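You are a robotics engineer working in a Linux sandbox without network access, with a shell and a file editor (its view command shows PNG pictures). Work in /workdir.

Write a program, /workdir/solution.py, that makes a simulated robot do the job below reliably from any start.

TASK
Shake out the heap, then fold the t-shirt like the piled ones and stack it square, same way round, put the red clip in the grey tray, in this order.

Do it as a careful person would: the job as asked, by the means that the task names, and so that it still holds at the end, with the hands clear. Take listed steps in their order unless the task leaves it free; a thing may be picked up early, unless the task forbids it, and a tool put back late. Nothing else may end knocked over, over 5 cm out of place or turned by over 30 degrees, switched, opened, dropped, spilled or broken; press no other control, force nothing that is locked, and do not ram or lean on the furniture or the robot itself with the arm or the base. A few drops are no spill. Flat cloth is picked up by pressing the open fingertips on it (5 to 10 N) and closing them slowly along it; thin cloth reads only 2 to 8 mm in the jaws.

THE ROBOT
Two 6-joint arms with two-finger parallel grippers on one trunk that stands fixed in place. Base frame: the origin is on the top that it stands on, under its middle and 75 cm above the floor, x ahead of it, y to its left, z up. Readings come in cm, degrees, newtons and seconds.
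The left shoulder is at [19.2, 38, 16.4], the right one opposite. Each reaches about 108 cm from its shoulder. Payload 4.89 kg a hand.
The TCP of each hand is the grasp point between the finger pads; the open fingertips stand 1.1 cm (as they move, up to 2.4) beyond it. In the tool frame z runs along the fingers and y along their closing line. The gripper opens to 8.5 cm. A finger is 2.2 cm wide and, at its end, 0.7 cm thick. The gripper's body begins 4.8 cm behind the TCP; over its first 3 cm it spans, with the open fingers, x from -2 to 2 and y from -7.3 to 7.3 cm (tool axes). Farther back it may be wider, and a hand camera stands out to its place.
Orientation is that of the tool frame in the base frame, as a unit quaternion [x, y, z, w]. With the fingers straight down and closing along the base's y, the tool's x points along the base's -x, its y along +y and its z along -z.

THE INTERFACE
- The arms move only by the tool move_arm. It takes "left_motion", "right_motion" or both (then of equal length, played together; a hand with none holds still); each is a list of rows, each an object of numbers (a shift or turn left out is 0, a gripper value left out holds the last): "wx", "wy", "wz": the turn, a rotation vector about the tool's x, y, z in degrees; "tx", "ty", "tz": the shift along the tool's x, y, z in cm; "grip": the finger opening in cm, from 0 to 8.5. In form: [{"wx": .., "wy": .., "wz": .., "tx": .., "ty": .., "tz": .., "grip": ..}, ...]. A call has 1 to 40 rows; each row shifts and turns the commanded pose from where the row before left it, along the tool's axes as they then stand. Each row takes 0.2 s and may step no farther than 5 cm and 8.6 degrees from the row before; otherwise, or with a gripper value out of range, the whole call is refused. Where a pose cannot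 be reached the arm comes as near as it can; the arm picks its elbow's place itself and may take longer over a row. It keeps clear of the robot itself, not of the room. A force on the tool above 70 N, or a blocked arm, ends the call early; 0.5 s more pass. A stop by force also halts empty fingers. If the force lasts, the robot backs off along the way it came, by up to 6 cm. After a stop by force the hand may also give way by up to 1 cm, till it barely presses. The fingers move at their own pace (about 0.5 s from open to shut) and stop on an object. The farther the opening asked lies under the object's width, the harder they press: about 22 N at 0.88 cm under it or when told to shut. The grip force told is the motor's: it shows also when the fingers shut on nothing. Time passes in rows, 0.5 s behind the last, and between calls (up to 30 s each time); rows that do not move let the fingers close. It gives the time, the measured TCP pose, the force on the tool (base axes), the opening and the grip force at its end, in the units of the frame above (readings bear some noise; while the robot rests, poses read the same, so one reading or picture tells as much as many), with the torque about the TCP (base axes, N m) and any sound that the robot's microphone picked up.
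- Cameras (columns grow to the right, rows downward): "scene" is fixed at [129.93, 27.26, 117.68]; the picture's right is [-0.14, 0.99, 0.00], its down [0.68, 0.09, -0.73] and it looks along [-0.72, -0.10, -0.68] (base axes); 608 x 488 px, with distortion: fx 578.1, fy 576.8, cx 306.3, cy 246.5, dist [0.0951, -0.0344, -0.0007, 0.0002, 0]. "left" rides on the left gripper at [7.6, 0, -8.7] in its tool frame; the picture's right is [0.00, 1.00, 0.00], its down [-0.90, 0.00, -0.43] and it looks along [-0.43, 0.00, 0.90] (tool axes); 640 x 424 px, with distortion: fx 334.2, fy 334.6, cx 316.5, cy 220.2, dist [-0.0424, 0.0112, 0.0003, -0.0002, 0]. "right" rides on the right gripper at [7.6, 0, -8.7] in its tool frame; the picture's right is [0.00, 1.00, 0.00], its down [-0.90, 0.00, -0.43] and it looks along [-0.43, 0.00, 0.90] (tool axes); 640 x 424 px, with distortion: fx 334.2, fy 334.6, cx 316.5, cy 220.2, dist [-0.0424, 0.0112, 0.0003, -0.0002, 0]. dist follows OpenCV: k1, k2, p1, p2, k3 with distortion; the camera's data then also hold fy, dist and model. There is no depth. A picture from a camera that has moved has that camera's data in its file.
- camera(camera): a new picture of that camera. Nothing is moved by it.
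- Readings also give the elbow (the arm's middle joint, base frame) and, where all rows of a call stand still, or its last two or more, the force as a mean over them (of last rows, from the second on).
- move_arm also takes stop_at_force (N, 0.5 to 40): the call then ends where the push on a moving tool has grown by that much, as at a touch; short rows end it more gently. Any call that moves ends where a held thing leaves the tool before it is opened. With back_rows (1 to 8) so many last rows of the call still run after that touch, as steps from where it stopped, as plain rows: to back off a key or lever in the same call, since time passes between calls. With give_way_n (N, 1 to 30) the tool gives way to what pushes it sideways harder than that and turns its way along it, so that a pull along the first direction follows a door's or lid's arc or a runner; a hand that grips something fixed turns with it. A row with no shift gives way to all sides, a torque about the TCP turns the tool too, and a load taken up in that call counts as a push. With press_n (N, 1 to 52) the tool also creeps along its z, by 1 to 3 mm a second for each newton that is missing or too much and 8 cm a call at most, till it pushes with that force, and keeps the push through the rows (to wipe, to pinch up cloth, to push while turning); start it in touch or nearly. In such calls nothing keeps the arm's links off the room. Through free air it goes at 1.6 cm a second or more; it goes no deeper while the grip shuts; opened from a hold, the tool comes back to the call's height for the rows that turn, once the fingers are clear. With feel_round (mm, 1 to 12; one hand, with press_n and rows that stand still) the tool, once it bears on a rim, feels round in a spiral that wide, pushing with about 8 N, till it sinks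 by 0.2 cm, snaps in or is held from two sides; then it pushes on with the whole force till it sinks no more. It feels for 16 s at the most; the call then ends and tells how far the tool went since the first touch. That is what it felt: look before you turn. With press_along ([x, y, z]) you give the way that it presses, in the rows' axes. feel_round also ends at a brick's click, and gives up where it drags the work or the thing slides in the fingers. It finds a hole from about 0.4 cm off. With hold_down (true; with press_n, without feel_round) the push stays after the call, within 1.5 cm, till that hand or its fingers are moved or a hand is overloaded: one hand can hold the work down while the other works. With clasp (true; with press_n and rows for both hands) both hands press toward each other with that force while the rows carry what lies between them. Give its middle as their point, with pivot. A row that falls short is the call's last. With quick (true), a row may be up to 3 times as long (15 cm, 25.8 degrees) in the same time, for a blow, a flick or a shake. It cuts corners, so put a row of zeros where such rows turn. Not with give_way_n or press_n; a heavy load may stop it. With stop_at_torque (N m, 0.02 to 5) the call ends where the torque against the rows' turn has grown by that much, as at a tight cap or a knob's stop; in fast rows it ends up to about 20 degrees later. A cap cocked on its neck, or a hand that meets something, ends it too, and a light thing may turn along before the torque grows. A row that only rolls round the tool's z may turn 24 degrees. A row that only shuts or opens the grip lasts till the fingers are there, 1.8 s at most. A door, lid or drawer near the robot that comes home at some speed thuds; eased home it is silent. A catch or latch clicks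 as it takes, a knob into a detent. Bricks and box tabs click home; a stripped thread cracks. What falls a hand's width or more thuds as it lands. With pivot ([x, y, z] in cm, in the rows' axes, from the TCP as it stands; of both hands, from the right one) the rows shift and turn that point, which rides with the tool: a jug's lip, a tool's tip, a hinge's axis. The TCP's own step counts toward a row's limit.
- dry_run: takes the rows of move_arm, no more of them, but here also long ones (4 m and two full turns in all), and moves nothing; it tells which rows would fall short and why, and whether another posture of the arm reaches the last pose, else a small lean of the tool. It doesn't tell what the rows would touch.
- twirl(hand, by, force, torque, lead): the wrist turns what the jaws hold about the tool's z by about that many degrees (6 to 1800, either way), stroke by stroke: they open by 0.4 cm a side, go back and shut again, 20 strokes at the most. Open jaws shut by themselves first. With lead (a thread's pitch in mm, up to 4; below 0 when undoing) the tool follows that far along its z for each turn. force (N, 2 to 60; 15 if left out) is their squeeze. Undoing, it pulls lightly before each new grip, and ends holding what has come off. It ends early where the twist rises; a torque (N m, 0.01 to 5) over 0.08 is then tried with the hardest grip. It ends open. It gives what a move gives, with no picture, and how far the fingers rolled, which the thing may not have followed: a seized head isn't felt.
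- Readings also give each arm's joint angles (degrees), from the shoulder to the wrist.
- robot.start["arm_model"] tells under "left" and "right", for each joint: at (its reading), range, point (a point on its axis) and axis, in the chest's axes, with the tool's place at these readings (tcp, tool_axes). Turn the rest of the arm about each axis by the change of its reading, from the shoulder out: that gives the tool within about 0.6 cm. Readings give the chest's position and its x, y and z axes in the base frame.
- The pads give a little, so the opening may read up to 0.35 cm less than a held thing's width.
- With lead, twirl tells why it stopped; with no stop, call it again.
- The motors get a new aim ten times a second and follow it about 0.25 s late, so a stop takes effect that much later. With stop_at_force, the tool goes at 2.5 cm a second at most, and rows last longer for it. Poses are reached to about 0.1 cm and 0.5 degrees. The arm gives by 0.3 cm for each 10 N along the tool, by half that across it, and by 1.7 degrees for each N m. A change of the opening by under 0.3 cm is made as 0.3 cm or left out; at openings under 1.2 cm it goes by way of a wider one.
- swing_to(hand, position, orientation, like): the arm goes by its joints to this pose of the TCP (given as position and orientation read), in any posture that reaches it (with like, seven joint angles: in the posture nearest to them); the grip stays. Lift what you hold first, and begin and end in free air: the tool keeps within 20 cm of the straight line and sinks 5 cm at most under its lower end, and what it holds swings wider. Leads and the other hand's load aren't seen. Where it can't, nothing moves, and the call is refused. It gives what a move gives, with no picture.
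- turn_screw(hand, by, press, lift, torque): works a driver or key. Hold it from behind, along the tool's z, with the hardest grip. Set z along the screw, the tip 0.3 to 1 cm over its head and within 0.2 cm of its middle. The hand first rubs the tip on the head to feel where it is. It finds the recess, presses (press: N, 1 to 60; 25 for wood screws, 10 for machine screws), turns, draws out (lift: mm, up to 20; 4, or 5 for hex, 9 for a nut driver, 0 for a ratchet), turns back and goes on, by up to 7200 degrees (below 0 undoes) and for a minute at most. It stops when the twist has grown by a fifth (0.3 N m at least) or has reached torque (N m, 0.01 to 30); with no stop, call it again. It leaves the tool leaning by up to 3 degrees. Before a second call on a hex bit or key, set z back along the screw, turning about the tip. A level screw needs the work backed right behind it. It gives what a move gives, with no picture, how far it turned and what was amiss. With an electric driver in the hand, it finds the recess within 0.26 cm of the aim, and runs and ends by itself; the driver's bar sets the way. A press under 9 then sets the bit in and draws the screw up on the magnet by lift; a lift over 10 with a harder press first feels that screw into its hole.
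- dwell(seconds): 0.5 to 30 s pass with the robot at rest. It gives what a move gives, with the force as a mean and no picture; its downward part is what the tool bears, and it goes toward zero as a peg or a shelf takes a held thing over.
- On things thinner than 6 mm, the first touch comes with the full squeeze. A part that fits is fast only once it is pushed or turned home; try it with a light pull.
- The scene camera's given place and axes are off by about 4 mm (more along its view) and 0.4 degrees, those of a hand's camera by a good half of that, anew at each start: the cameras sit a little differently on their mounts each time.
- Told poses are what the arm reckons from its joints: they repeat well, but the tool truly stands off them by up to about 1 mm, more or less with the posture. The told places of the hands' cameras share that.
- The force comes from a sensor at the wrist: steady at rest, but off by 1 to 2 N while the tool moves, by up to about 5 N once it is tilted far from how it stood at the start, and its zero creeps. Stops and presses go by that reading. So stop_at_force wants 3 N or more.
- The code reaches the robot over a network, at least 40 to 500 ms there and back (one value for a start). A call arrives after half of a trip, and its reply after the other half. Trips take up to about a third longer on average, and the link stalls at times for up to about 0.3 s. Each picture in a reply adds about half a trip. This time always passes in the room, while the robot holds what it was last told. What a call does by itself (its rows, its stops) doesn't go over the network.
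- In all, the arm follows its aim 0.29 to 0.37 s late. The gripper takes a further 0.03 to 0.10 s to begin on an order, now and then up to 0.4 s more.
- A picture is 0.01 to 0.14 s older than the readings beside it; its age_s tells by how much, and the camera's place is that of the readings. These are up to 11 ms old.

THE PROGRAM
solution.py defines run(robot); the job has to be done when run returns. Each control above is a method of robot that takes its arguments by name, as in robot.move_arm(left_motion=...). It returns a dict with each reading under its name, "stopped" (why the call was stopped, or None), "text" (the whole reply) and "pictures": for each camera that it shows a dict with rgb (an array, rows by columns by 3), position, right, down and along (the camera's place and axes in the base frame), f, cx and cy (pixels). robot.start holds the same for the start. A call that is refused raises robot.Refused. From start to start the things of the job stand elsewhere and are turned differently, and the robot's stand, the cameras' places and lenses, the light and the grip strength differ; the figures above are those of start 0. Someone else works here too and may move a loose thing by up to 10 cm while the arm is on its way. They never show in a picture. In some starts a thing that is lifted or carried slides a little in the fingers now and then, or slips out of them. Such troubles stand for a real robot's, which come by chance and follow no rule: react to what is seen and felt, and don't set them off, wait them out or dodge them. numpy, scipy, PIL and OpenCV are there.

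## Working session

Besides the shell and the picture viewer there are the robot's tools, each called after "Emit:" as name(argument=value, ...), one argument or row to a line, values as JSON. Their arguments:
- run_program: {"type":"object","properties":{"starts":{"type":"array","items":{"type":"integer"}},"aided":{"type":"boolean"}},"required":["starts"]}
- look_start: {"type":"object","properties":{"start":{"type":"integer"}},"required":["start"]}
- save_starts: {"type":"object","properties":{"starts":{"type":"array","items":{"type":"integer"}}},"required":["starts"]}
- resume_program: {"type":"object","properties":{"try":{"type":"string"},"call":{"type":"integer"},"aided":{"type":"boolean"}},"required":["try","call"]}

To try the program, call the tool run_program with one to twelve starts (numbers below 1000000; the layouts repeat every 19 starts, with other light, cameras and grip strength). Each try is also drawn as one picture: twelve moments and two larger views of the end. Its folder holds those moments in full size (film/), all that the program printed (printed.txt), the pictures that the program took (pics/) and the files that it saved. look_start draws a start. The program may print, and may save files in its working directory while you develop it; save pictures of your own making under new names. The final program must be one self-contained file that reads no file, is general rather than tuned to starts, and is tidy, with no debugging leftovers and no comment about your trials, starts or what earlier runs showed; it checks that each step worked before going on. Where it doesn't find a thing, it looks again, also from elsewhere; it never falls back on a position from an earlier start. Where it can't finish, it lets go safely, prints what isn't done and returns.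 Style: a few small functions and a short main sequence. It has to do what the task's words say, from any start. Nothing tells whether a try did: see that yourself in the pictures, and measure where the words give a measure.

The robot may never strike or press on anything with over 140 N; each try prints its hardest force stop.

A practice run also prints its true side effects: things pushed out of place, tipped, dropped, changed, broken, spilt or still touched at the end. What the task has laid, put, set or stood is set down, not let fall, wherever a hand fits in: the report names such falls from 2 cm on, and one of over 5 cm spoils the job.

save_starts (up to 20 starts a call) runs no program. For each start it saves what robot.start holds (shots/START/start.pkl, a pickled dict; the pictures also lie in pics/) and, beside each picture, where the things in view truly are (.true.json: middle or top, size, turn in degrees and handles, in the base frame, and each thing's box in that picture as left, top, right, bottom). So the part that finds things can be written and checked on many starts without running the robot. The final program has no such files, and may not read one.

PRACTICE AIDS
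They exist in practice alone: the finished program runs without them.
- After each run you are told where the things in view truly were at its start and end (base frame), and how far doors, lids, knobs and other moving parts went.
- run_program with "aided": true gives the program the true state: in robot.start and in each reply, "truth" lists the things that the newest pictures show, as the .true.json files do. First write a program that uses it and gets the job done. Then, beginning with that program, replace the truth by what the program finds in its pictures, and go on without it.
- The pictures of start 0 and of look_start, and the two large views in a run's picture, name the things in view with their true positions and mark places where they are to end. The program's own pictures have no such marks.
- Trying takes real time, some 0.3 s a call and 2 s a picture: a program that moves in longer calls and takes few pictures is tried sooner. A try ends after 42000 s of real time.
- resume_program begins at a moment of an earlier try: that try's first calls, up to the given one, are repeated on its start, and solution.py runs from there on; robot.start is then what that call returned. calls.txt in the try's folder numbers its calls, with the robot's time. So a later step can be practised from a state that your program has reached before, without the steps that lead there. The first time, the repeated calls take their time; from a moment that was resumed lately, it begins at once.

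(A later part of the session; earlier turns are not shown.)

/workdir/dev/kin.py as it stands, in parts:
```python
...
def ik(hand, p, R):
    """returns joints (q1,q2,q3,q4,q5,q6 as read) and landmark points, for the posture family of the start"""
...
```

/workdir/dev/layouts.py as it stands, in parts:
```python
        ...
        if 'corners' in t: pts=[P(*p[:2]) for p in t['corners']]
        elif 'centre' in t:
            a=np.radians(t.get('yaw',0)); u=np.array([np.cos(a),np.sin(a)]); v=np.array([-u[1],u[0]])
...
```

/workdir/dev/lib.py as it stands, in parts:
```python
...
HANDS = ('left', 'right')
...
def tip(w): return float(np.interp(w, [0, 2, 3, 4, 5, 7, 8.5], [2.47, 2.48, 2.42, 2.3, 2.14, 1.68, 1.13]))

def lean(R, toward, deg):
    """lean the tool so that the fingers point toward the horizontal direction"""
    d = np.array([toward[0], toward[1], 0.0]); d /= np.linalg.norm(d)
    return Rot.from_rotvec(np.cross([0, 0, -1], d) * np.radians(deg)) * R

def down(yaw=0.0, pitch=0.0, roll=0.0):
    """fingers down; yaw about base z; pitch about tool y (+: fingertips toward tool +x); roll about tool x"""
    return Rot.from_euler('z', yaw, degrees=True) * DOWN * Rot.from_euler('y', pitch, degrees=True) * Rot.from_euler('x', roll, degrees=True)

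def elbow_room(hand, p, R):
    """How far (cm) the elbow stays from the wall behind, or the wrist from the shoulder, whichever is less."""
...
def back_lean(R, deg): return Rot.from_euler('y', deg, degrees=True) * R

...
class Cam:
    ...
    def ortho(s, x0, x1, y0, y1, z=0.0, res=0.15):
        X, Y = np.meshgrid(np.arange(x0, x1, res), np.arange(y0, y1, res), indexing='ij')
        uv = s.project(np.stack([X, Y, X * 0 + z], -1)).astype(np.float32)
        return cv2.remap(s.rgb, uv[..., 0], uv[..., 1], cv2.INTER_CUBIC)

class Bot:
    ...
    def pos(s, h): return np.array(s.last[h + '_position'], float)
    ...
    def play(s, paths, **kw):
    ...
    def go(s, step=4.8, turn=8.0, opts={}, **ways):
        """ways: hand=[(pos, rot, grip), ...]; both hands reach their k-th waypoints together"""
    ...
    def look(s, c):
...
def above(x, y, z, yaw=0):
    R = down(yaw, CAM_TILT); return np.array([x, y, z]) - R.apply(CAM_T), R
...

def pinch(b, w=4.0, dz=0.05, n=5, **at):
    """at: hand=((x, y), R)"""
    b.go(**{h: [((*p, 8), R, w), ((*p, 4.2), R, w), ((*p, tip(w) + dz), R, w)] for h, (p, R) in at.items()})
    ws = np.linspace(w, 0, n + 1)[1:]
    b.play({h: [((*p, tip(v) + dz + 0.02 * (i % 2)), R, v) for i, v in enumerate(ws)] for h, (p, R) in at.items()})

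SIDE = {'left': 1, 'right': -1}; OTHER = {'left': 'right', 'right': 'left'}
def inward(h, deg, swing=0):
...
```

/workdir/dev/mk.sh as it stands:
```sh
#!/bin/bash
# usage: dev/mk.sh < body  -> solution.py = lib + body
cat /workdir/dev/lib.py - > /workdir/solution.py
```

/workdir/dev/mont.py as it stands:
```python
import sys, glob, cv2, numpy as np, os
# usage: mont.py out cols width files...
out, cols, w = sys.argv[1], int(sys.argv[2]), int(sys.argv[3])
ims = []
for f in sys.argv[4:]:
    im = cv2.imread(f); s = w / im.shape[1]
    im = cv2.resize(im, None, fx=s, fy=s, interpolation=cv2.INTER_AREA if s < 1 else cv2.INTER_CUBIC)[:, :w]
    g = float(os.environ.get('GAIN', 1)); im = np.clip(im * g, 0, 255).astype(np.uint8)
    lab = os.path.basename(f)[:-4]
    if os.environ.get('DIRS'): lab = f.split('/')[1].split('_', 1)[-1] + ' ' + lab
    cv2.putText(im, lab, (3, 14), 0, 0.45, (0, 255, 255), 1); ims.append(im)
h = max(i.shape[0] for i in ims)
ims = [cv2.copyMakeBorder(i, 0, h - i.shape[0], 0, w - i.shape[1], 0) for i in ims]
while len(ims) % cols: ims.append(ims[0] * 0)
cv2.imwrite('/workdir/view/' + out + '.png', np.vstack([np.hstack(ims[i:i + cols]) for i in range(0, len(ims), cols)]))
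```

View /workdir/view/a.png

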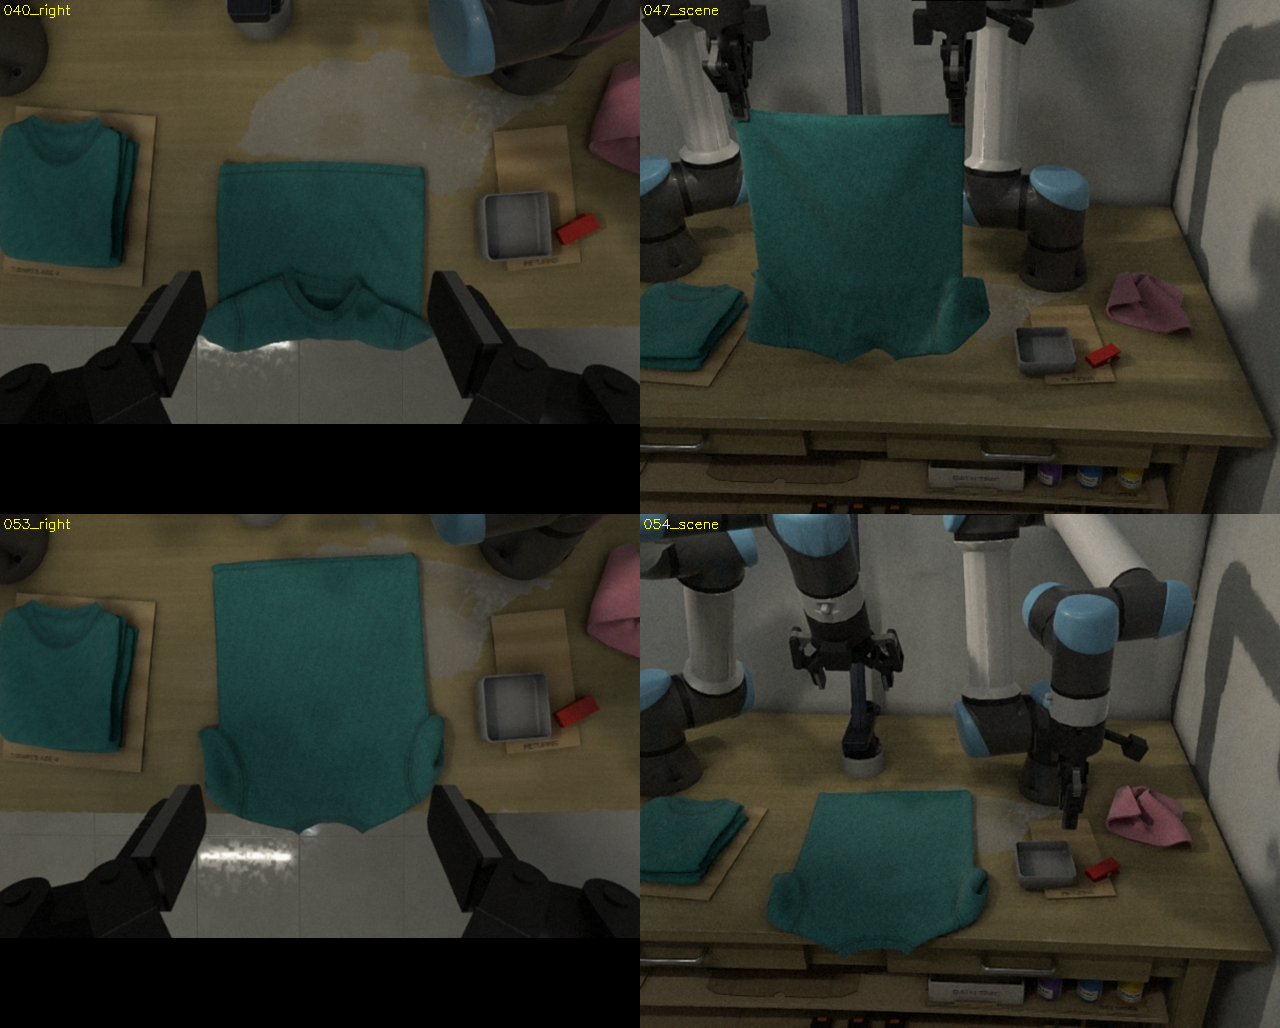

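```bash
cd /workdir && sed -i "s/elif 'centre' in t:/elif 'centre' in t and 'size' in t:/" dev/layouts.py && python3 dev/layouts.py && python3 - <<'EOF'
import json,glob,collections
c=collections.Counter()
for s in range(19):
    n=set()
    for f in glob.glob(f'/workdir/shots/{s}/pics/*.true.json'):
        for t in json.load(open(f))['things']:
            n.add(t['name'])
            if 'size' not in t and 'corners' not in t: print(s,t)
    c.update(n)
print(c)
EOF
```

```text
11 {'name': 'right drawer of the table', 'centre': [30.2, 39.0, -9.5], 'handles': [[49.3, 39.0, -8.5]], 'moves': 'slides', 'axis': [1.0, 0.0, 0.0], 'now': 0.0, 'shut_open': [0.0, 31.0], 'box': [212, 398, 399, 494]}
11 {'name': 'right drawer of the table', 'centre': [30.2, 39.0, -9.5], 'handles': [[49.3, 39.0, -8.5]], 'moves': 'slides', 'axis': [1.0, 0.0, 0.0], 'now': 0.0, 'shut_open': [0.0, 31.0]}
11 {'name': 'right drawer of the table', 'centre': [30.2, 39.0, -9.5], 'handles': [[49.3, 39.0, -8.5]], 'moves': 'slides', 'axis': [1.0, 0.0, 0.0], 'now': 0.0, 'shut_open': [0.0, 31.0]}
15 {'name': 'right drawer of the table', 'centre': [30.2, 34.0, -9.5], 'handles': [[49.3, 34.0, -8.5]], 'moves': 'slides', 'axis': [1.0, 0.0, 0.0], 'now': 0.0, 'shut_open': [0.0, 31.0], 'box': [211, 471, 368, 493]}
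15 {'name': 'right drawer of the table', 'centre': [30.2, 34.0, -9.5], 'handles': [[49.3, 34.0, -8.5]], 'moves': 'slides', 'axis': [1.0, 0.0, 0.0], 'now': 0.0, 'shut_open': [0.0, 31.0]}
15 {'name': 'right drawer of the table', 'centre': [30.2, 34.0, -9.5], 'handles': [[49.3, 34.0, -8.5]], 'moves': 'slides', 'axis': [1.0, 0.0, 0.0], 'now': 0.0, 'shut_open': [0.0, 31.0]}
17 {'name': 'left drawer of the table', 'centre': [30.2, -16.0, -9.5], 'handles': [[49.3, -16.0, -8.5]], 'moves': 'slides', 'axis': [1.0, 0.0, 0.0], 'now': 0.0, 'shut_open': [0.0, 31.0], 'box': [-7, 323, 158, 388]}
17 {'name': 'left drawer of the table', 'centre': [30.2, -16.0, -9.5], 'handles': [[49.3, -16.0, -8.5]], 'moves': 'slides', 'axis': [1.0, 0.0, 0.0], 'now': 0.0, 'shut_open': [0.0, 31.0]}
17 {'name': 'left drawer of the table', 'centre': [30.2, -16.0, -9.5], 'handles': [[49.3, -16.0, -8.5]], 'moves': 'slides', 'axis': [1.0, 0.0, 0.0], 'now': 0.0, 'shut_open': [0.0, 31.0]}
18 {'name': 'right drawer of the table', 'centre': [30.2, 34.0, -9.5], 'handles': [[49.3, 34.0, -8.5]], 'moves': 'slides', 'axis': [1.0, 0.0, 0.0], 'now': 0.0, 'shut_open': [0.0, 31.0], 'box': [303, 459, 380, 493]}
18 {'name': 'right drawer of the table', 'centre': [30.2, 34.0, -9.5], 'handles': [[49.3, 34.0, -8.5]], 'moves': 'slides', 'axis': [1.0, 0.0, 0.0], 'now': 0.0, 'shut_open': [0.0, 31.0]}
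18 {'name': 'right drawer of the table', 'centre': [30.2, 34.0, -9.5], 'handles': [[49.3, 34.0, -8.5]], 'moves': 'slides', 'axis': [1.0, 0.0, 0.0], 'now': 0.0, 'shut_open': [0.0, 31.0]}
Counter({'clip tray': 19, 'red clip': 19, 'teal t-shirt': 19, 'returns board': 19, 'grey tray': 19, 'washcloth': 18, 'folded teal t-shirt': 12, 'stock board': 10, 'right drawer of the table': 3, 'left drawer of the table': 1})
```

View /workdir/view/a.png

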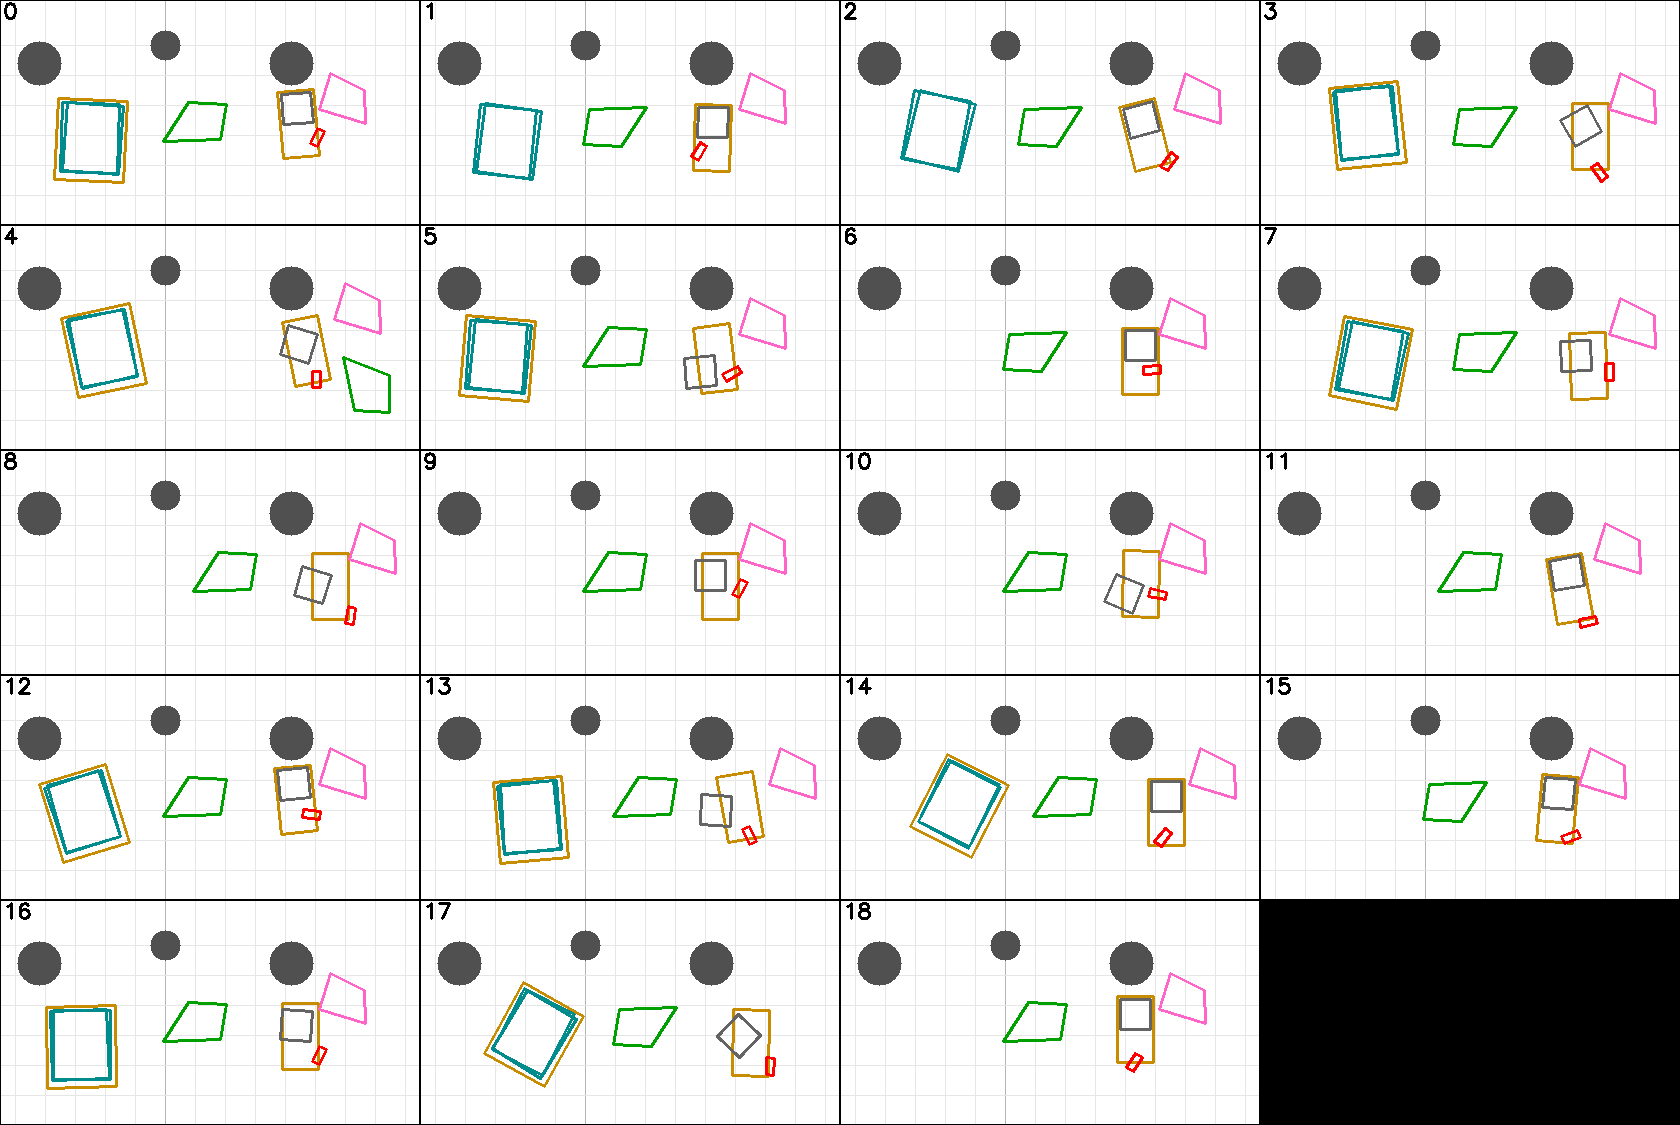

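```bash
cd /workdir && cat > /tmp/m.py <<'EOF'
import sys; sys.path.insert(0,'dev')
from lib import *
from kin import ik
for name,tow in (('toward -x',(-1,0)),('toward -x+y',(-1,1)),('toward +y',(0,1))):
    print(name)
    print('   y:',*['%4d'%y for y in range(14,36,2)])
    for x in (6,8,10,12,14,16,20):
        row=[]
        for y in range(14,36,2):
            ok=[l for l in range(0,60,2) if elbow_room('left',np.array([x,y,2.5]),lean(down(-90),tow,l))>=0]
            row.append('%4d'%ok[0] if ok else '   -')
        print('x=%2d '%x,*row)
print(ik('left',(8,27,2.5),lean(down(-90),(-1,1),25)))
print(ik('left',(8,27,2.5),lean(down(-90),(-1,0),35)))
print(ik('left',(8,27,2.5),lean(down(-90),(0,1),25)))
EOF
python3 /tmp/m.py
```

```text
toward -x
   y:   14   16   18   20   22   24   26   28   30   32   34
x= 6     0   12   24   32   38   46   52   58    -    -    -
x= 8     0    8   20   26   32   38   44   50   54   58    -
x=10     0    6   16   22   28   34   38   42   48   50   54
x=12     0    2   12   18   24   28   32   36   40   44   46
x=14     0    0    8   14   20   24   28   32   34   38   40
x=16     0    0    4   10   16   20   24   26   30   32   34
x=20     0    0    0    4    8   12   16   18   20   22   24
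toward -x+y
   y:   14   16   18   20   22   24   26   28   30   32   34
x= 6     0    4    8   14   20   26   30   34   38   44   50
x= 8     0    4    8   12   18   24   28   32   36   42   48
x=10     0    2    6   12   18   22   26   30   34   38   44
x=12     0    2    6   10   16   20   24   26   30   36   40
x=14     0    0    4    8   12   16   20   24   28   32   36
x=16     0    0    4    6   10   14   18   20   24   28   32
x=20     0    0    0    2    6   10   12   16   18   22   26
toward +y
   y:   14   16   18   20   22   24   26   28   30   32   34
x= 6     0    2    6   10   14   20   24   28   34   40   46
x= 8     0    2    6   10   14   20   24   30   34   40   48
x=10     0    2    6   10   14   20   24   30   34   40   48
x=12     0    2    6   10   14   18   24   28   34   40   48
x=14     0    0    4    8   14   18   22   28   34   40   46
x=16     0    0    4    8   12   16   22   26   32   38   46
x=20     0    0    0    4    8   12   18   22   28   34   40
(array([ 34., -25., 157., 107.,  95., -55.]), np.float64(-24.3), {'elbow': array([-9., 52., 55.]), 'w1': array([15., 36., 29.]), 'w2': array([15., 20., 24.])})
(array([  6., -29., 160.,  96.,  87., -85.]), np.float64(-22.5), {'elbow': array([-15.,  44.,  54.]), 'w1': array([15., 41., 28.]), 'w2': array([22., 27., 22.])})
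(array([ 54., -21., 157., 115., 104., -34.]), np.float64(-21.1), {'elbow': array([-3., 54., 56.]), 'w1': array([13., 32., 28.]), 'w2': array([ 8., 17., 24.])})
```

```bash
cd /workdir && python3 - <<'EOF'
s=open('dev/lib.py').read()
a=s.index('def pinch('); e=s.index("SIDE = {")
s=s[:a]+'''def depth(R, w):
    """how far the lowest corner of the fingertips lies under the TCP"""
    c = np.array([(i * 1.1, j * (w / 2 + 0.7), tip(w)) for i in (-1, 1) for j in (-1, 1)])
    return -R.apply(c)[:, 2].min()

def tcp(p, R, w=0, z=0.0):
    """TCP place that puts the middle of the fingertips over p, their lowest corner at height z"""
    return np.r_[np.array(p[:2]) - R.apply([0, 0, tip(w)])[:2], z + depth(R, w)]

def pinch(b, w=4.0, dz=0.1, n=4, **at):
    """at: hand=(inner, out, R): the inner finger stays at inner, the other sweeps in from the direction out"""
    def pose(p, o, R, v, z): return tcp(np.array(p[:2]) + np.array(o) * v / 2, R, v, z), R, v
    b.go(**{h: [pose(*a, w, z) for z in (6, 2, 0.8, dz)] for h, a in at.items()})
    b.play({h: [pose(*a, v, dz) for v in list(np.linspace(w, 0, n + 1)[1:]) + [0]] for h, a in at.items()})

def unit(deg): return np.array([np.cos(np.radians(deg)), np.sin(np.radians(deg))])

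'''+s[e:]
open('dev/lib.py','w').write(s)
EOF
dev/mk.sh <<'EOF'

def run(robot):
    b = Bot(robot)
    s = (b.pos('left')[1] - b.pos('right')[1]) / 2; yc = 8
    def pair(x, z, s, R): return {h: ((x, yc + SIDE[h] * s, z), R(h)) for h in HANDS}
    def seq(*ps): return {h: [p[h] for p in ps] for h in HANDS}
    V = lambda h: down(-SIDE[h] * 90)
    W = lambda h: lean(V(h), (0, 1), 20) if h == 'left' else V(h)
    b.go(**seq(pair(42, 56, s, V)))
    P = {h: b.pos(h) for h in HANDS}
    b.play({h: [(P[h] + d, V(h), None) for d in [(0, 0, 10), (0, 0, 10), (0, 0, -4), (0, 0, -4)] * 2 + [(0, 0, 0)] * 2] for h in HANDS}, quick=True)
    b.look('scene')
    b.go(**seq(pair(52, 47, s, V), pair(50, 42, s, V), pair(10, 4, s, W)), step=3.5)
    b.go(**{h: (b.pos(h) + (-0.5, 0, 0), None, 3) for h in HANDS})
    b.go(left=[(b.pos('left') + (0, 0, 6),), ((25, 24, 15), W('left')), ((48, 40, 25), down(-90))], right=[(b.pos('right') + (0, 0, 6),), ((30, -8, 20), down(90)), (*above(33, 8, 50, 0), 8.5)])
    b.look('right')
EOF
```

```text
(no output)
```

Emit:
resume_program(
  try="009_start5",
  call=36,
  aided=true,
)

```text
start 5: the program ran to its end; ended at 78 s after 7 calls; force stops 0; side effects: none; picture: runs/010_start5/film.png
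truly, at the start (base frame, cm): teal t-shirt middle [26.9, 10.1, 3.7], its own corners (two of the hem, then the upper outer ends) [[18.9, 10.1, 0.2], [26.3, 11.3, 0.1], [31.8, 0.7, 0.1], [21.5, 18.3, 0.1]], the middle of its top edge [35.2, 8.8, 0.5], 19% lying open; red clip middle [34.6, 49.0, 1.6], turned 120.0 degrees; grey tray top [34.0, 38.6, 1.0], turned 4.0 degrees; clip tray middle [34.0, 38.6, 2.0], turned 4.0 degrees; returns board middle [29.6, 43.5, 0.3], turned 97.0 degrees; washcloth middle [17.0, 59.8, 2.2], its own corners [[18.1, 64.6, 0.3], [10.9, 55.8, 0.3], [20.4, 57.7, 3.9], [26.3, 66.8, 0.3]], 28% lying open; folded teal t-shirt middle [28.8, -29.5, 3.7], turned 86.0 degrees; folded teal t-shirt middle [28.9, -28.3, 1.6], turned 84.0 degrees; stock board middle [29.5, -29.1, 0.3], turned 85.0 degrees
truly, at the end (base frame, cm): teal t-shirt middle [30.3, 8.7, 0.5], its own corners (two of the hem, then the upper outer ends) [[8.4, -7.9, 0.4], [7.6, 24.5, 0.7], [37.6, 30.0, 0.1], [38.5, -11.1, 0.1]], the middle of its top edge [50.0, 9.1, 0.5], 93% lying open; red clip middle [34.6, 49.0, 1.6], turned 120.0 degrees; grey tray top [34.0, 38.6, 1.0], turned 4.0 degrees; clip tray middle [34.0, 38.6, 2.0], turned 4.0 degrees; returns board middle [29.6, 43.5, 0.3], turned 97.0 degrees; right drawer of the table middle [30.2, 34.0, -9.5], slid to 0.0 (shut 0.0, open 31.0); washcloth middle [17.0, 59.8, 2.2], its own corners [[18.1, 64.6, 0.3], [10.9, 55.8, 0.3], [20.4, 57.7, 3.9], [26.3, 66.8, 0.3]], 28% lying open
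truly, parts that move: right drawer of the table slides from 0 (shut) to 310 (open) mm: 0 at the start, 0 to 0 on the way, 0 at the end; left drawer of the table slides from 0 (shut) to 310 (open) mm: 0 at the start, 0 to 0 on the way, 0 at the end; brown mailer front wall turns from 90 (shut) to 0 (open) degrees: 0 at the start, 0 to 0 on the way, 0 at the end; brown mailer left front ear turns from 90 (shut) to 0 (open) degrees: -0 at the start, -0 to -0 on the way, -0 at the end; brown mailer right front ear turns from 90 (shut) to 0 (open) degrees: -0 at the start, -0 to -0 on the way, -0 at the end; brown mailer right outer wall turns from 90 (shut) to 0 (open) degrees: -0 at the start, -0 to -0 on the way, -0 at the end; brown mailer right wall top turns from 90 (shut) to 0 (open) degrees: 0 at the start, 0 to 0 on the way, 0 at the end
```

```bash
cd /workdir && cat runs/010_start5/log.txt | cut -c1-220 && cat > dev/orth.py <<'EOF'
import sys, json, os; sys.path.insert(0,'/workdir/dev')
from lib import *
def load(f):
    p = json.load(open(f[:-4] + '.json')); p['rgb'] = cv2.imread(f)[..., ::-1].copy(); return Cam(p)
if __name__ == '__main__':
    # orth.py cols x0 x1 y0 y1 res z files...
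    cols = int(sys.argv[1]); x0, x1, y0, y1, res, z = map(float, sys.argv[2:8]); ims = []
    for f in sys.argv[8:]:
        im = load(f).ortho(x0, x1, y0, y1, z, res)[..., ::-1].astype(float)
        im = np.clip(im * 190 / np.percentile(im[..., 1], 90), 0, 255).astype(np.uint8).copy()
        for g in range(int(np.ceil(x0 / 5)) * 5, int(x1), 5):
            cv2.putText(im, str(g), (0, int((g - x0) / res) + 4), 0, 0.35, (255, 255, 255), 1)
            for k in range(int(np.ceil(y0 / 5)) * 5, int(y1), 5): cv2.circle(im, (int((k - y0) / res), int((g - x0) / res)), 1, (255, 255, 255), -1)
        for k in range(int(np.ceil(y0 / 10)) * 10, int(y1), 10): cv2.putText(im, str(k), (int((k - y0) / res) - 6, im.shape[0] - 3), 0, 0.35, (255, 255, 255), 1)
        cv2.putText(im, f.split('/')[1] + ' ' + os.path.basename(f)[:-4], (20, 12), 0, 0.4, (0, 255, 255), 1); ims.append(im)
    while len(ims) % cols: ims.append(ims[0] * 0)
    cv2.imwrite('/workdir/view/a.png', np.vstack([np.hstack(ims[i:i + cols]) for i in range(0, len(ims), cols)]))
EOF
ls runs/010_start5/pics; python3 dev/orth.py 2 2 56 -20 36 0.09 0.3 runs/009_start5/pics/053_right.png runs/010_start5/pics/*right.png
```

```text
[1] move t=64.1 real=18.8 L [42.1 22.6 56. ] F[-0.2  0.3 -1. ] w0.32 R [42.  -6.6 56. ] F[ 0.3 -1.1 -0.7] w0.24 
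[2] move t=65.5 real=21.3 L [42.  22.6 66. ] F[ 0.5 -0.3 -0.7] w0.32 R [42.  -6.7 64.3] F[ 1.4 -1.2 -0.8] w0.24 
[3] cam scene t=65.5 real=2.2 L [42.  22.6 66. ] F[ 0.5 -0.3 -0.7] w0.32 R [42.  -6.7 64.3] F[ 1.4 -1.2 -0.8] w0.24 
    {'own_corners': [[42.0, -8.5, 62.6], [42.0, 23.7, 63.6], [39.8, 28.3, 29.8], [39.5, -7.7, 26.5]], 'neck': [42.7, 10.1, 22.3], 'lies_open': 0.13, 'top_z': 64.9, 'centre': [42.5, 8.8, 41.4]}
[4] move t=71.5 real=96.6 L [ 9.9 22.9  4.1] F[ 2.5  0.  -0.7] w0.32 R [10.1 -6.6  3.8] F[ 1.  -0.5 -0.5] w0.24 
[5] move t=73.2 real=22.4 L [ 9.4 22.9  4. ] F[ 1.8  1.3 -0.9] w3.00 R [ 9.6 -6.6  3.9] F[ 1.  -0.9 -0.9] w3.05 
[6] move t=78.0 real=13.7 L [48.  40.  25.1] F[-0.3 -0.3  0. ] w3.00 R [36.1  8.  38.7] F[ 0.1 -1.1 -0.3] w8.53 
[7] cam right t=78.0 real=1.2 L [48.  40.  25.1] F[-0.3 -0.3  0. ] w3.00 R [36.1  8.  38.7] F[ 0.1 -1.1 -0.3] w8.53 
    {'own_corners': [[8.4, -7.9, 0.4], [7.6, 24.5, 0.7], [37.6, 30.0, 0.1], [38.5, -11.1, 0.1]], 'neck': [50.0, 9.1, 0.5], 'lies_open': 0.93, 'top_z': 3.6, 'centre': [30.3, 8.7, 0.5]}
048_scene.json
048_scene.png
051_scene.json
051_scene.png
057_right.json
057_right.png
```

View /workdir/view/a.png

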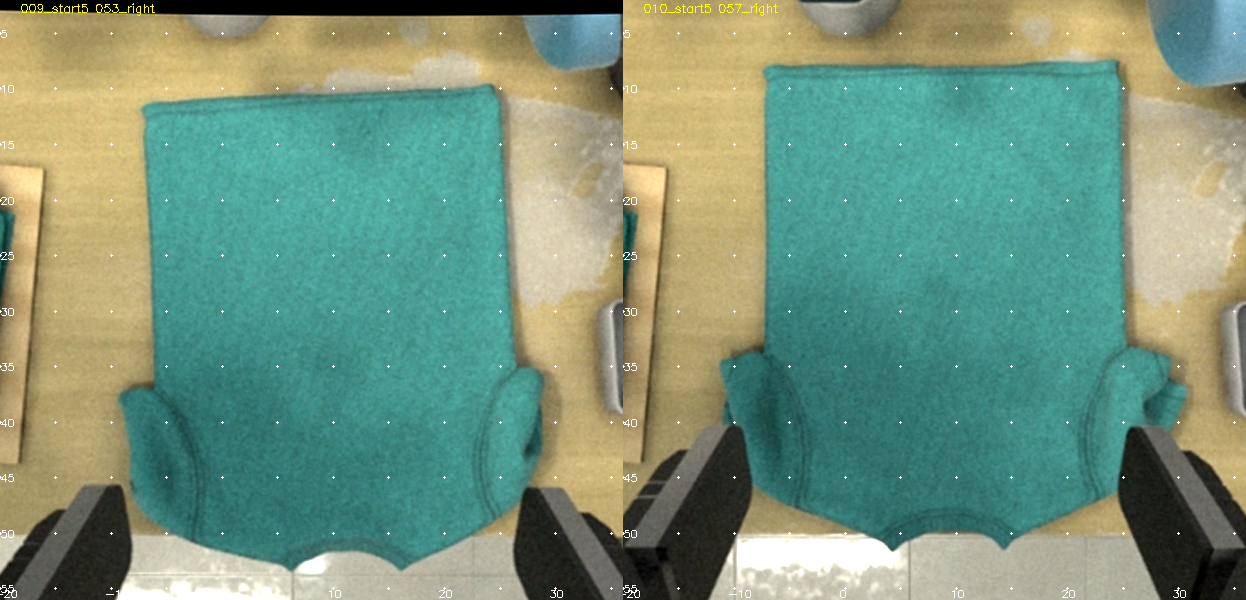

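```bash
cd /workdir && tail -2 runs/010_start5/calls.txt && cat >> dev/lib.py <<'EOF'

def flip(b, inset=2.0, w=4.0, zend=0.9, slack=0.6, **at):
    """at: hand=(edge point, outward direction, distance to the fold line, R at the start, R at the end)"""
    pinch(b, w=w, **{h: (np.array(e) - inset * np.array(o), o, R) for h, (e, o, d, R, Q) in at.items()})
    ways = {}
    for h, (e, o, d, R, Q) in at.items():
        o = np.array(o, float); line = np.array(e) - d * o; r = d - inset; ways[h] = []
        for f in np.linspace(0, 1, 8)[1:]:
            a = np.pi * f; Rf = R * Rot.from_rotvec((R.inv() * Q).as_rotvec() * f)
            ways[h].append((tcp(line + o * (r * np.cos(a) + slack * f), Rf, 0, 0.75 * r * np.sin(a) + zend * f + 0.1), Rf, 0))
    b.go(**ways)
    b.go(**{h: [(b.pos(h) + (0, 0, 0.3), None, 1.5), (b.pos(h) + (0, 0, 0.6), None, 3), (b.pos(h) + (0, 0, 1.2), None, 3), (b.pos(h) + (0, 0, 8), None, 3)] for h in at})
EOF
dev/mk.sh <<'EOF'

def run(robot):
    b = Bot(robot)
    A = back_lean(down(0), 26); B = lean(down(0), (1, 0.0), 15)
    b.go(right=((42, 10, 25), B), left=((40, 40, 25), down(-40)))
    b.go(left=[((30, 28, 20), down(0)), ((18, 23, 12), A)], right=((42, 27, 12), B))
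    flip(b, left=((13, 24.8), (0, 1), 6.8, A, A), right=((39.5, 29.5), (0, 1), 11.5, B, B))
    b.go(left=[((30, 28, 20), down(0)), ((45, 42, 25), down(0))], right=[((42, 10, 25), B), (*above(38, 8, 45, 0), 8.5)])
    b.look('right')
    V = down(0)
    b.go(right=((38, -10, 15), V))
    flip(b, right=((39.5, -11), (0, -1), 10, V, V))
    b.go(right=(*above(38, 8, 45, 0), 8.5))
    b.look('right')
    b.go(right=((14, -8, 15), back_lean(V, 10)))
    flip(b, right=((13, -7.5), (0, -1), 6.5, back_lean(V, 10), back_lean(V, 10)))
    b.go(right=(*above(38, 8, 45, 0), 8.5))
    b.look('right'); b.look('scene')
EOF
```

```text
42 78.0 s move_arm
43 78.2 s camera
```

Emit:
resume_program(
  try="010_start5",
  call=43,
  aided=true,
)

```text
start 5: the program crashed; ended at 82 s after 2 calls; force stops 0; side effects: none; picture: runs/011_start5/film.png
truly, at the start (base frame, cm): teal t-shirt middle [26.9, 10.1, 3.7], its own corners (two of the hem, then the upper outer ends) [[18.9, 10.1, 0.2], [26.3, 11.3, 0.1], [31.8, 0.7, 0.1], [21.5, 18.3, 0.1]], the middle of its top edge [35.2, 8.8, 0.5], 19% lying open; red clip middle [34.6, 49.0, 1.6], turned 120.0 degrees; grey tray top [34.0, 38.6, 1.0], turned 4.0 degrees; clip tray middle [34.0, 38.6, 2.0], turned 4.0 degrees; returns board middle [29.6, 43.5, 0.3], turned 97.0 degrees; washcloth middle [17.0, 59.8, 2.2], its own corners [[18.1, 64.6, 0.3], [10.9, 55.8, 0.3], [20.4, 57.7, 3.9], [26.3, 66.8, 0.3]], 28% lying open; folded teal t-shirt middle [28.8, -29.5, 3.7], turned 86.0 degrees; folded teal t-shirt middle [28.9, -28.3, 1.6], turned 84.0 degrees; stock board middle [29.5, -29.1, 0.3], turned 85.0 degrees
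truly, at the end (base frame, cm): teal t-shirt middle [30.3, 8.7, 0.5], its own corners (two of the hem, then the upper outer ends) [[8.4, -7.9, 0.4], [7.6, 24.5, 0.7], [37.6, 30.0, 0.1], [38.5, -11.1, 0.1]], the middle of its top edge [50.0, 9.1, 0.5], 93% lying open; red clip middle [34.6, 49.0, 1.6], turned 120.0 degrees; grey tray top [34.0, 38.6, 1.0], turned 4.0 degrees; clip tray middle [34.0, 38.6, 2.0], turned 4.0 degrees; returns board middle [29.6, 43.5, 0.3], turned 97.0 degrees; right drawer of the table middle [30.2, 34.0, -9.5], slid to 0.0 (shut 0.0, open 31.0); washcloth middle [17.0, 59.8, 2.2], its own corners [[18.1, 64.6, 0.3], [10.9, 55.8, 0.3], [20.4, 57.7, 3.9], [26.3, 66.8, 0.3]], 28% lying open; purple jar middle [39.8, 40.8, -21.8], turned 27.0 degrees; gift box middle [28.5, 26.8, -22.7], turned 90.0 degrees; brown mailer right inner wall middle [30.5, 8.9, -25.6], turned to 0.0 degrees (shut 90.0, open 0.0)
truly, parts that move: right drawer of the table slides from 0 (shut) to 310 (open) mm: 0 at the start, 0 to 0 on the way, 0 at the end; left drawer of the table slides from 0 (shut) to 310 (open) mm: 0 at the start, 0 to 0 on the way, 0 at the end; brown mailer right outer wall turns from 90 (shut) to 0 (open) degrees: -0 at the start, -0 to -0 on the way, -0 at the end; brown mailer right wall top turns from 90 (shut) to 0 (open) degrees: 0 at the start, 0 to 0 on the way, 0 at the end; brown mailer right inner wall turns from 90 (shut) to 0 (open) degrees: 0 at the start, 0 to 0 on the way, 0 at the end
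Traceback (most recent call last):
  File "solution.py", line 257, in run
    b.go(left=[((30, 28, 20), down(0)), ((18, 23, 12), A)], right=((42, 27, 12), B))
    ~~~~^^^^^^^^^^^^^^^^^^^^^^^^^^^^^^^^^^^^^^^^^^^^^^^^^^^^^^^^^^^^^^^^^^^^^^^^^^^^
  File "solution.py", line 137, in go
    if np.linalg.norm(s.pos(h) - cur[h][0]) > 1.5 and not opts: raise RuntimeError(f'short {h} {cur[h][0]} ' + s.last['text'][-400:])
                                                                ^^^^^^^^^^^^^^^^^^^^^^^^^^^^^^^^^^^^^^^^^^^^^^^^^^^^^^^^^^^^^^^^^^^^^
RuntimeError: short left [18. 23. 12.] bow: [19.2, -22.31, 51.69]
right hand out of reach, approached as far as the arm can: row 5 (row 5: the arm would meet the other arm; short by 1.1 cm and 0.0 degrees)
left joints allow a turn about the tool's z of: [0.0, -10.0]
right joints allow a turn about the tool's z of: [120.0, -220.0]
chest position: [-0.01, 0.01, 16.41]
chest axes: [[1.0, 0.0001, 0.0], [-0.0001, 1.0, 0.0], [0.0, 0.0, 1.0]]
```

```bash
cd /workdir && dev/mk.sh <<'EOF'

def run(robot):
    b = Bot(robot)
    A = back_lean(down(0), 26); V = down(0); A2 = back_lean(V, 10)
    def view():
        b.go(right=(*above(38, 8, 45, 0), 8.5)); b.look('right')
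    b.go(right=((38, -10, 15), V))
    flip(b, right=((39.5, -11), (0, -1), 10, V, V))
    view()
    b.go(right=((14, -8, 15), A2))
    flip(b, right=((13, -7.5), (0, -1), 6.5, A2, A2))
    view()
    b.go(right=((35, -20, 25), V), left=[((40, 40, 25), down(-40)), ((30, 28, 20), down(0)), ((18, 23, 12), A)])
    flip(b, left=((13, 24.8), (0, 1), 6.8, A, A))
    b.go(left=((40, 28, 15), V)); b.look('scene')
    flip(b, left=((39.5, 29.5), (0, 1), 11.5, V, V))
    b.go(left=((45, 42, 25), V))
    view(); b.look('scene')
EOF
```

```text
(no output)
```

Emit:
resume_program(
  try="010_start5",
  call=43,
)

```text
start 5: the program crashed; ended at 108 s after 16 calls; force stops 0; side effects: none; picture: runs/012_start5/film.png
truly, at the start (base frame, cm): teal t-shirt middle [26.9, 10.1, 3.7], its own corners (two of the hem, then the upper outer ends) [[18.9, 10.1, 0.2], [26.3, 11.3, 0.1], [31.8, 0.7, 0.1], [21.5, 18.3, 0.1]], the middle of its top edge [35.2, 8.8, 0.5], 19% lying open; red clip middle [34.6, 49.0, 1.6], turned 120.0 degrees; grey tray top [34.0, 38.6, 1.0], turned 4.0 degrees; clip tray middle [34.0, 38.6, 2.0], turned 4.0 degrees; returns board middle [29.6, 43.5, 0.3], turned 97.0 degrees; washcloth middle [17.0, 59.8, 2.2], its own corners [[18.1, 64.6, 0.3], [10.9, 55.8, 0.3], [20.4, 57.7, 3.9], [26.3, 66.8, 0.3]], 28% lying open; folded teal t-shirt middle [28.8, -29.5, 3.7], turned 86.0 degrees; folded teal t-shirt middle [28.9, -28.3, 1.6], turned 84.0 degrees; stock board middle [29.5, -29.1, 0.3], turned 85.0 degrees
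truly, at the end (base frame, cm): teal t-shirt middle [30.3, 10.5, 0.6], its own corners (two of the hem, then the upper outer ends) [[7.7, 0.5, 1.1], [7.8, 24.5, 0.7], [37.7, 30.0, 0.2], [38.2, 4.7, 2.0]], the middle of its top edge [50.0, 8.4, 0.4], 77% lying open; red clip middle [34.6, 49.0, 1.6], turned 120.0 degrees; grey tray top [34.0, 38.6, 1.0], turned 4.0 degrees; folded teal t-shirt middle [28.8, -29.5, 3.7], turned 86.0 degrees; clip tray middle [34.0, 38.6, 2.0], turned 4.0 degrees; returns board middle [29.6, 43.5, 0.3], turned 97.0 degrees; folded teal t-shirt middle [28.9, -28.3, 1.6], turned 84.0 degrees; right drawer of the table middle [30.2, 34.0, -9.5], slid to 0.0 (shut 0.0, open 31.0); stock board middle [29.5, -29.1, 0.3], turned 85.0 degrees; left drawer of the table middle [30.2, -26.0, -9.5], slid to 0.0 (shut 0.0, open 31.0); gift box middle [28.5, 26.8, -22.7], turned 90.0 degrees; washcloth middle [17.0, 59.8, 2.2], its own corners [[18.1, 64.6, 0.3], [10.9, 55.8, 0.3], [20.4, 57.7, 3.9], [26.3, 66.8, 0.3]], 28% lying open; gift board middle [28.5, 38.0, -24.8], turned 90.0 degrees; brown mailer right inner wall middle [30.5, 8.9, -25.6], turned to 0.0 degrees (shut 90.0, open 0.0); brown mailer right wall top middle [30.5, 5.5, -25.6], turned to 0.0 degrees (shut 90.0, open 0.0); purple jar middle [39.8, 40.8, -21.8], turned 27.0 degrees
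truly, parts that move: right drawer of the table slides from 0 (shut) to 310 (open) mm: 0 at the start, 0 to 0 on the way, 0 at the end; left drawer of the table slides from 0 (shut) to 310 (open) mm: 0 at the start, 0 to 0 on the way, 0 at the end; brown mailer front wall turns from 90 (shut) to 0 (open) degrees: 0 at the start, 0 to 0 on the way, 0 at the end; brown mailer right front ear turns from 90 (shut) to 0 (open) degrees: -0 at the start, -0 to -0 on the way, -0 at the end; brown mailer left front ear turns from 90 (shut) to 0 (open) degrees: -0 at the start, -0 to -0 on the way, -0 at the end; brown mailer right outer wall turns from 90 (shut) to 0 (open) degrees: -0 at the start, -0 to -0 on the way, -0 at the end; brown mailer left outer wall turns from 90 (shut) to 0 (open) degrees: -0 at the start, -0 to -0 on the way, -0 at the end; brown mailer right wall top turns from 90 (shut) to 0 (open) degrees: 0 at the start, 0 to 0 on the way, 0 at the end
Traceback (most recent call last):
  File "solution.py", line 265, in run
    flip(b, left=((13, 24.8), (0, 1), 6.8, A, A))
    ~~~~^^^^^^^^^^^^^^^^^^^^^^^^^^^^^^^^^^^^^^^^^
  File "solution.py", line 243, in flip
    pinch(b, w=w, **{h: (np.array(e) - inset * np.array(o), o, R) for h, (e, o, d, R, Q) in at.items()})
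    ~~~~~^^^^^^^^^^^^^^^^^^^^^^^^^^^^^^^^^^^^^^^^^^^^^^^^^^^^^^^^^^^^^^^^^^^^^^^^^^^^^^^^^^^^^^^^^^^^^^^
  File "solution.py", line 186, in pinch
    b.go(**{h: [pose(*a, w, z) for z in (6, 2, 0.8, dz)] for h, a in at.items()})
    ~~~~^^^^^^^^^^^^^^^^^^^^^^^^^^^^^^^^^^^^^^^^^^^^^^^^^^^^^^^^^^^^^^^^^^^^^^^^^
  File "solution.py", line 137, in go
    if np.linalg.norm(s.pos(h) - cur[h][0]) > 1.5 and not opts: raise RuntimeError(f'short {h} {cur[h][0]} ' + s.last['text'][-400:])
                                                                ^^^^^^^^^^^^^^^^^^^^^^^^^^^^^^^^^^^^^^^^^^^^^^^^^^^^^^^^^^^^^^^^^^^^^
RuntimeError: short left [14.00825364 24.8         2.64943457] 02, 1.0, -0.001, -0.001]
right_wrist_force: [0.9, -0.4, -0.8]
right_ft_torque: [0.04, 0.13, -0.01]
right_width: 8.48
right_grasp_force: 0.0
right_joint angles: [15.7, -20.3, 0.0, 120.6, 100.2, 90.1, 15.9]
right_elbow: [-8.4, -45.31, 56.3]
left joints allow a turn about the tool's z of: [0.0, -30.0]
chest position: [-0.01, 0.01, 16.41]
chest axes: [[1.0, 0.0, 0.0], [0.0, 1.0, 0.0], [0.0, 0.0, 1.0]]
```

```bash
cd /workdir && cat runs/012_start5/log.txt | cut -c1-250 && python3 dev/orth.py 2 2 56 -20 36 0.09 0.3 runs/012_start5/pics/*right.png && python3 dev/mont.py b 2 500 runs/012_start5/film/1[01]*.png
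```

```text
[1] move t=80.4 real=1.9 L [47.9 40.  25.1] F[ 0.  -0.1 -0.2] w3.00 R [ 38.  -10.1  15.2] F[ 0.9 -0.4 -1.6] w8.53 
[2] move t=82.2 real=8.7 L [47.9 40.1 25.1] F[-0.2  0.  -0.1] w3.00 R [ 39.6 -11.    2.6] F[-0.3 -0.5  7.6] w4.13 
[3] move t=84.0 real=31.3 L [47.9 40.  25.1] F[-0.2 -0.2 -0.1] w3.00 R [39.6 -9.2  2.8] F[-0.4 -5.6 16.3] w0.35 
[4] move t=86.2 real=43.0 L [47.9 40.1 25.1] F[-0.3  0.  -0.2] w3.00 R [39.4  6.5  3.2] F[ 0.2 -1.8  4.8] w0.35 
[5] move t=88.1 real=28.3 L [47.9 40.  25.1] F[-0.1 -0.2  0.1] w3.00 R [39.4  6.5 10.9] F[-0.1 -0.6 -1.2] w2.97 
[6] move t=89.9 real=6.6 L [47.9 40.1 25.1] F[-0.3 -0.3  0. ] w3.00 R [41.   7.9 33.9] F[ 1.7 -0.8 -0.9] w8.48 
[7] cam right t=89.9 real=1.0 L [47.9 40.1 25.1] F[-0.3 -0.3  0. ] w3.00 R [41.   7.9 33.9] F[ 1.7 -0.8 -0.9] w8.48 
[8] move t=92.6 real=2.1 L [47.9 40.  25.1] F[ 0.2 -0.1  0. ] w3.00 R [13.9 -8.  15.2] F[ 0.5 -1.2 -0.1] w8.48 
[9] move t=94.4 real=1.5 L [47.9 40.1 25.1] F[-0.2 -0.1  0. ] w3.00 R [13.4 -7.5  2.6] F[ 0.4 -0.1  0.5] w4.00 
[10] move t=96.2 real=1.7 L [47.9 40.  25.1] F[-0.4 -0.3 -0.2] w3.00 R [13.4 -5.5  2.7] F[ 1.2 -0.9 -1.3] w0.00 
[11] move t=98.4 real=6.2 L [47.9 40.1 25.1] F[-0.2  0.2  0.2] w3.00 R [13.4  2.9  3.6] F[ 0.5 -0.1 -0.4] w0.00 
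[12] move t=100.2 real=14.9 L [47.9 40.  25.1] F[-0.1  0.   0.1] w3.00 R [13.4  2.9 11.6] F[ 0.2 -0.5 -1.1] w3.00 
[13] move t=102.6 real=2.0 L [47.9 40.  25.1] F[-0.1  0.  -0.1] w3.00 R [41.2  8.  33.8] F[ 0.5 -0.6 -0.5] w8.48 
[14] cam right t=102.6 real=1.0 L [47.9 40.  25.1] F[-0.1  0.  -0.1] w3.00 R [41.2  8.  33.8] F[ 0.5 -0.6 -0.5] w8.48 
[15] move t=107.0 real=3.4 L [18.  22.9 12.1] F[1.4 0.  0.3] w3.00 R [ 34.9 -20.   25. ] F[ 1.2 -0.2 -0.9] w8.48 
[16] move t=108.4 real=1.1 L [14.  24.8  8.1] F[1.5 0.3 1.2] w4.00 R [ 34.9 -20.   25. ] F[ 0.9 -0.4 -0.8] w8.48 
```

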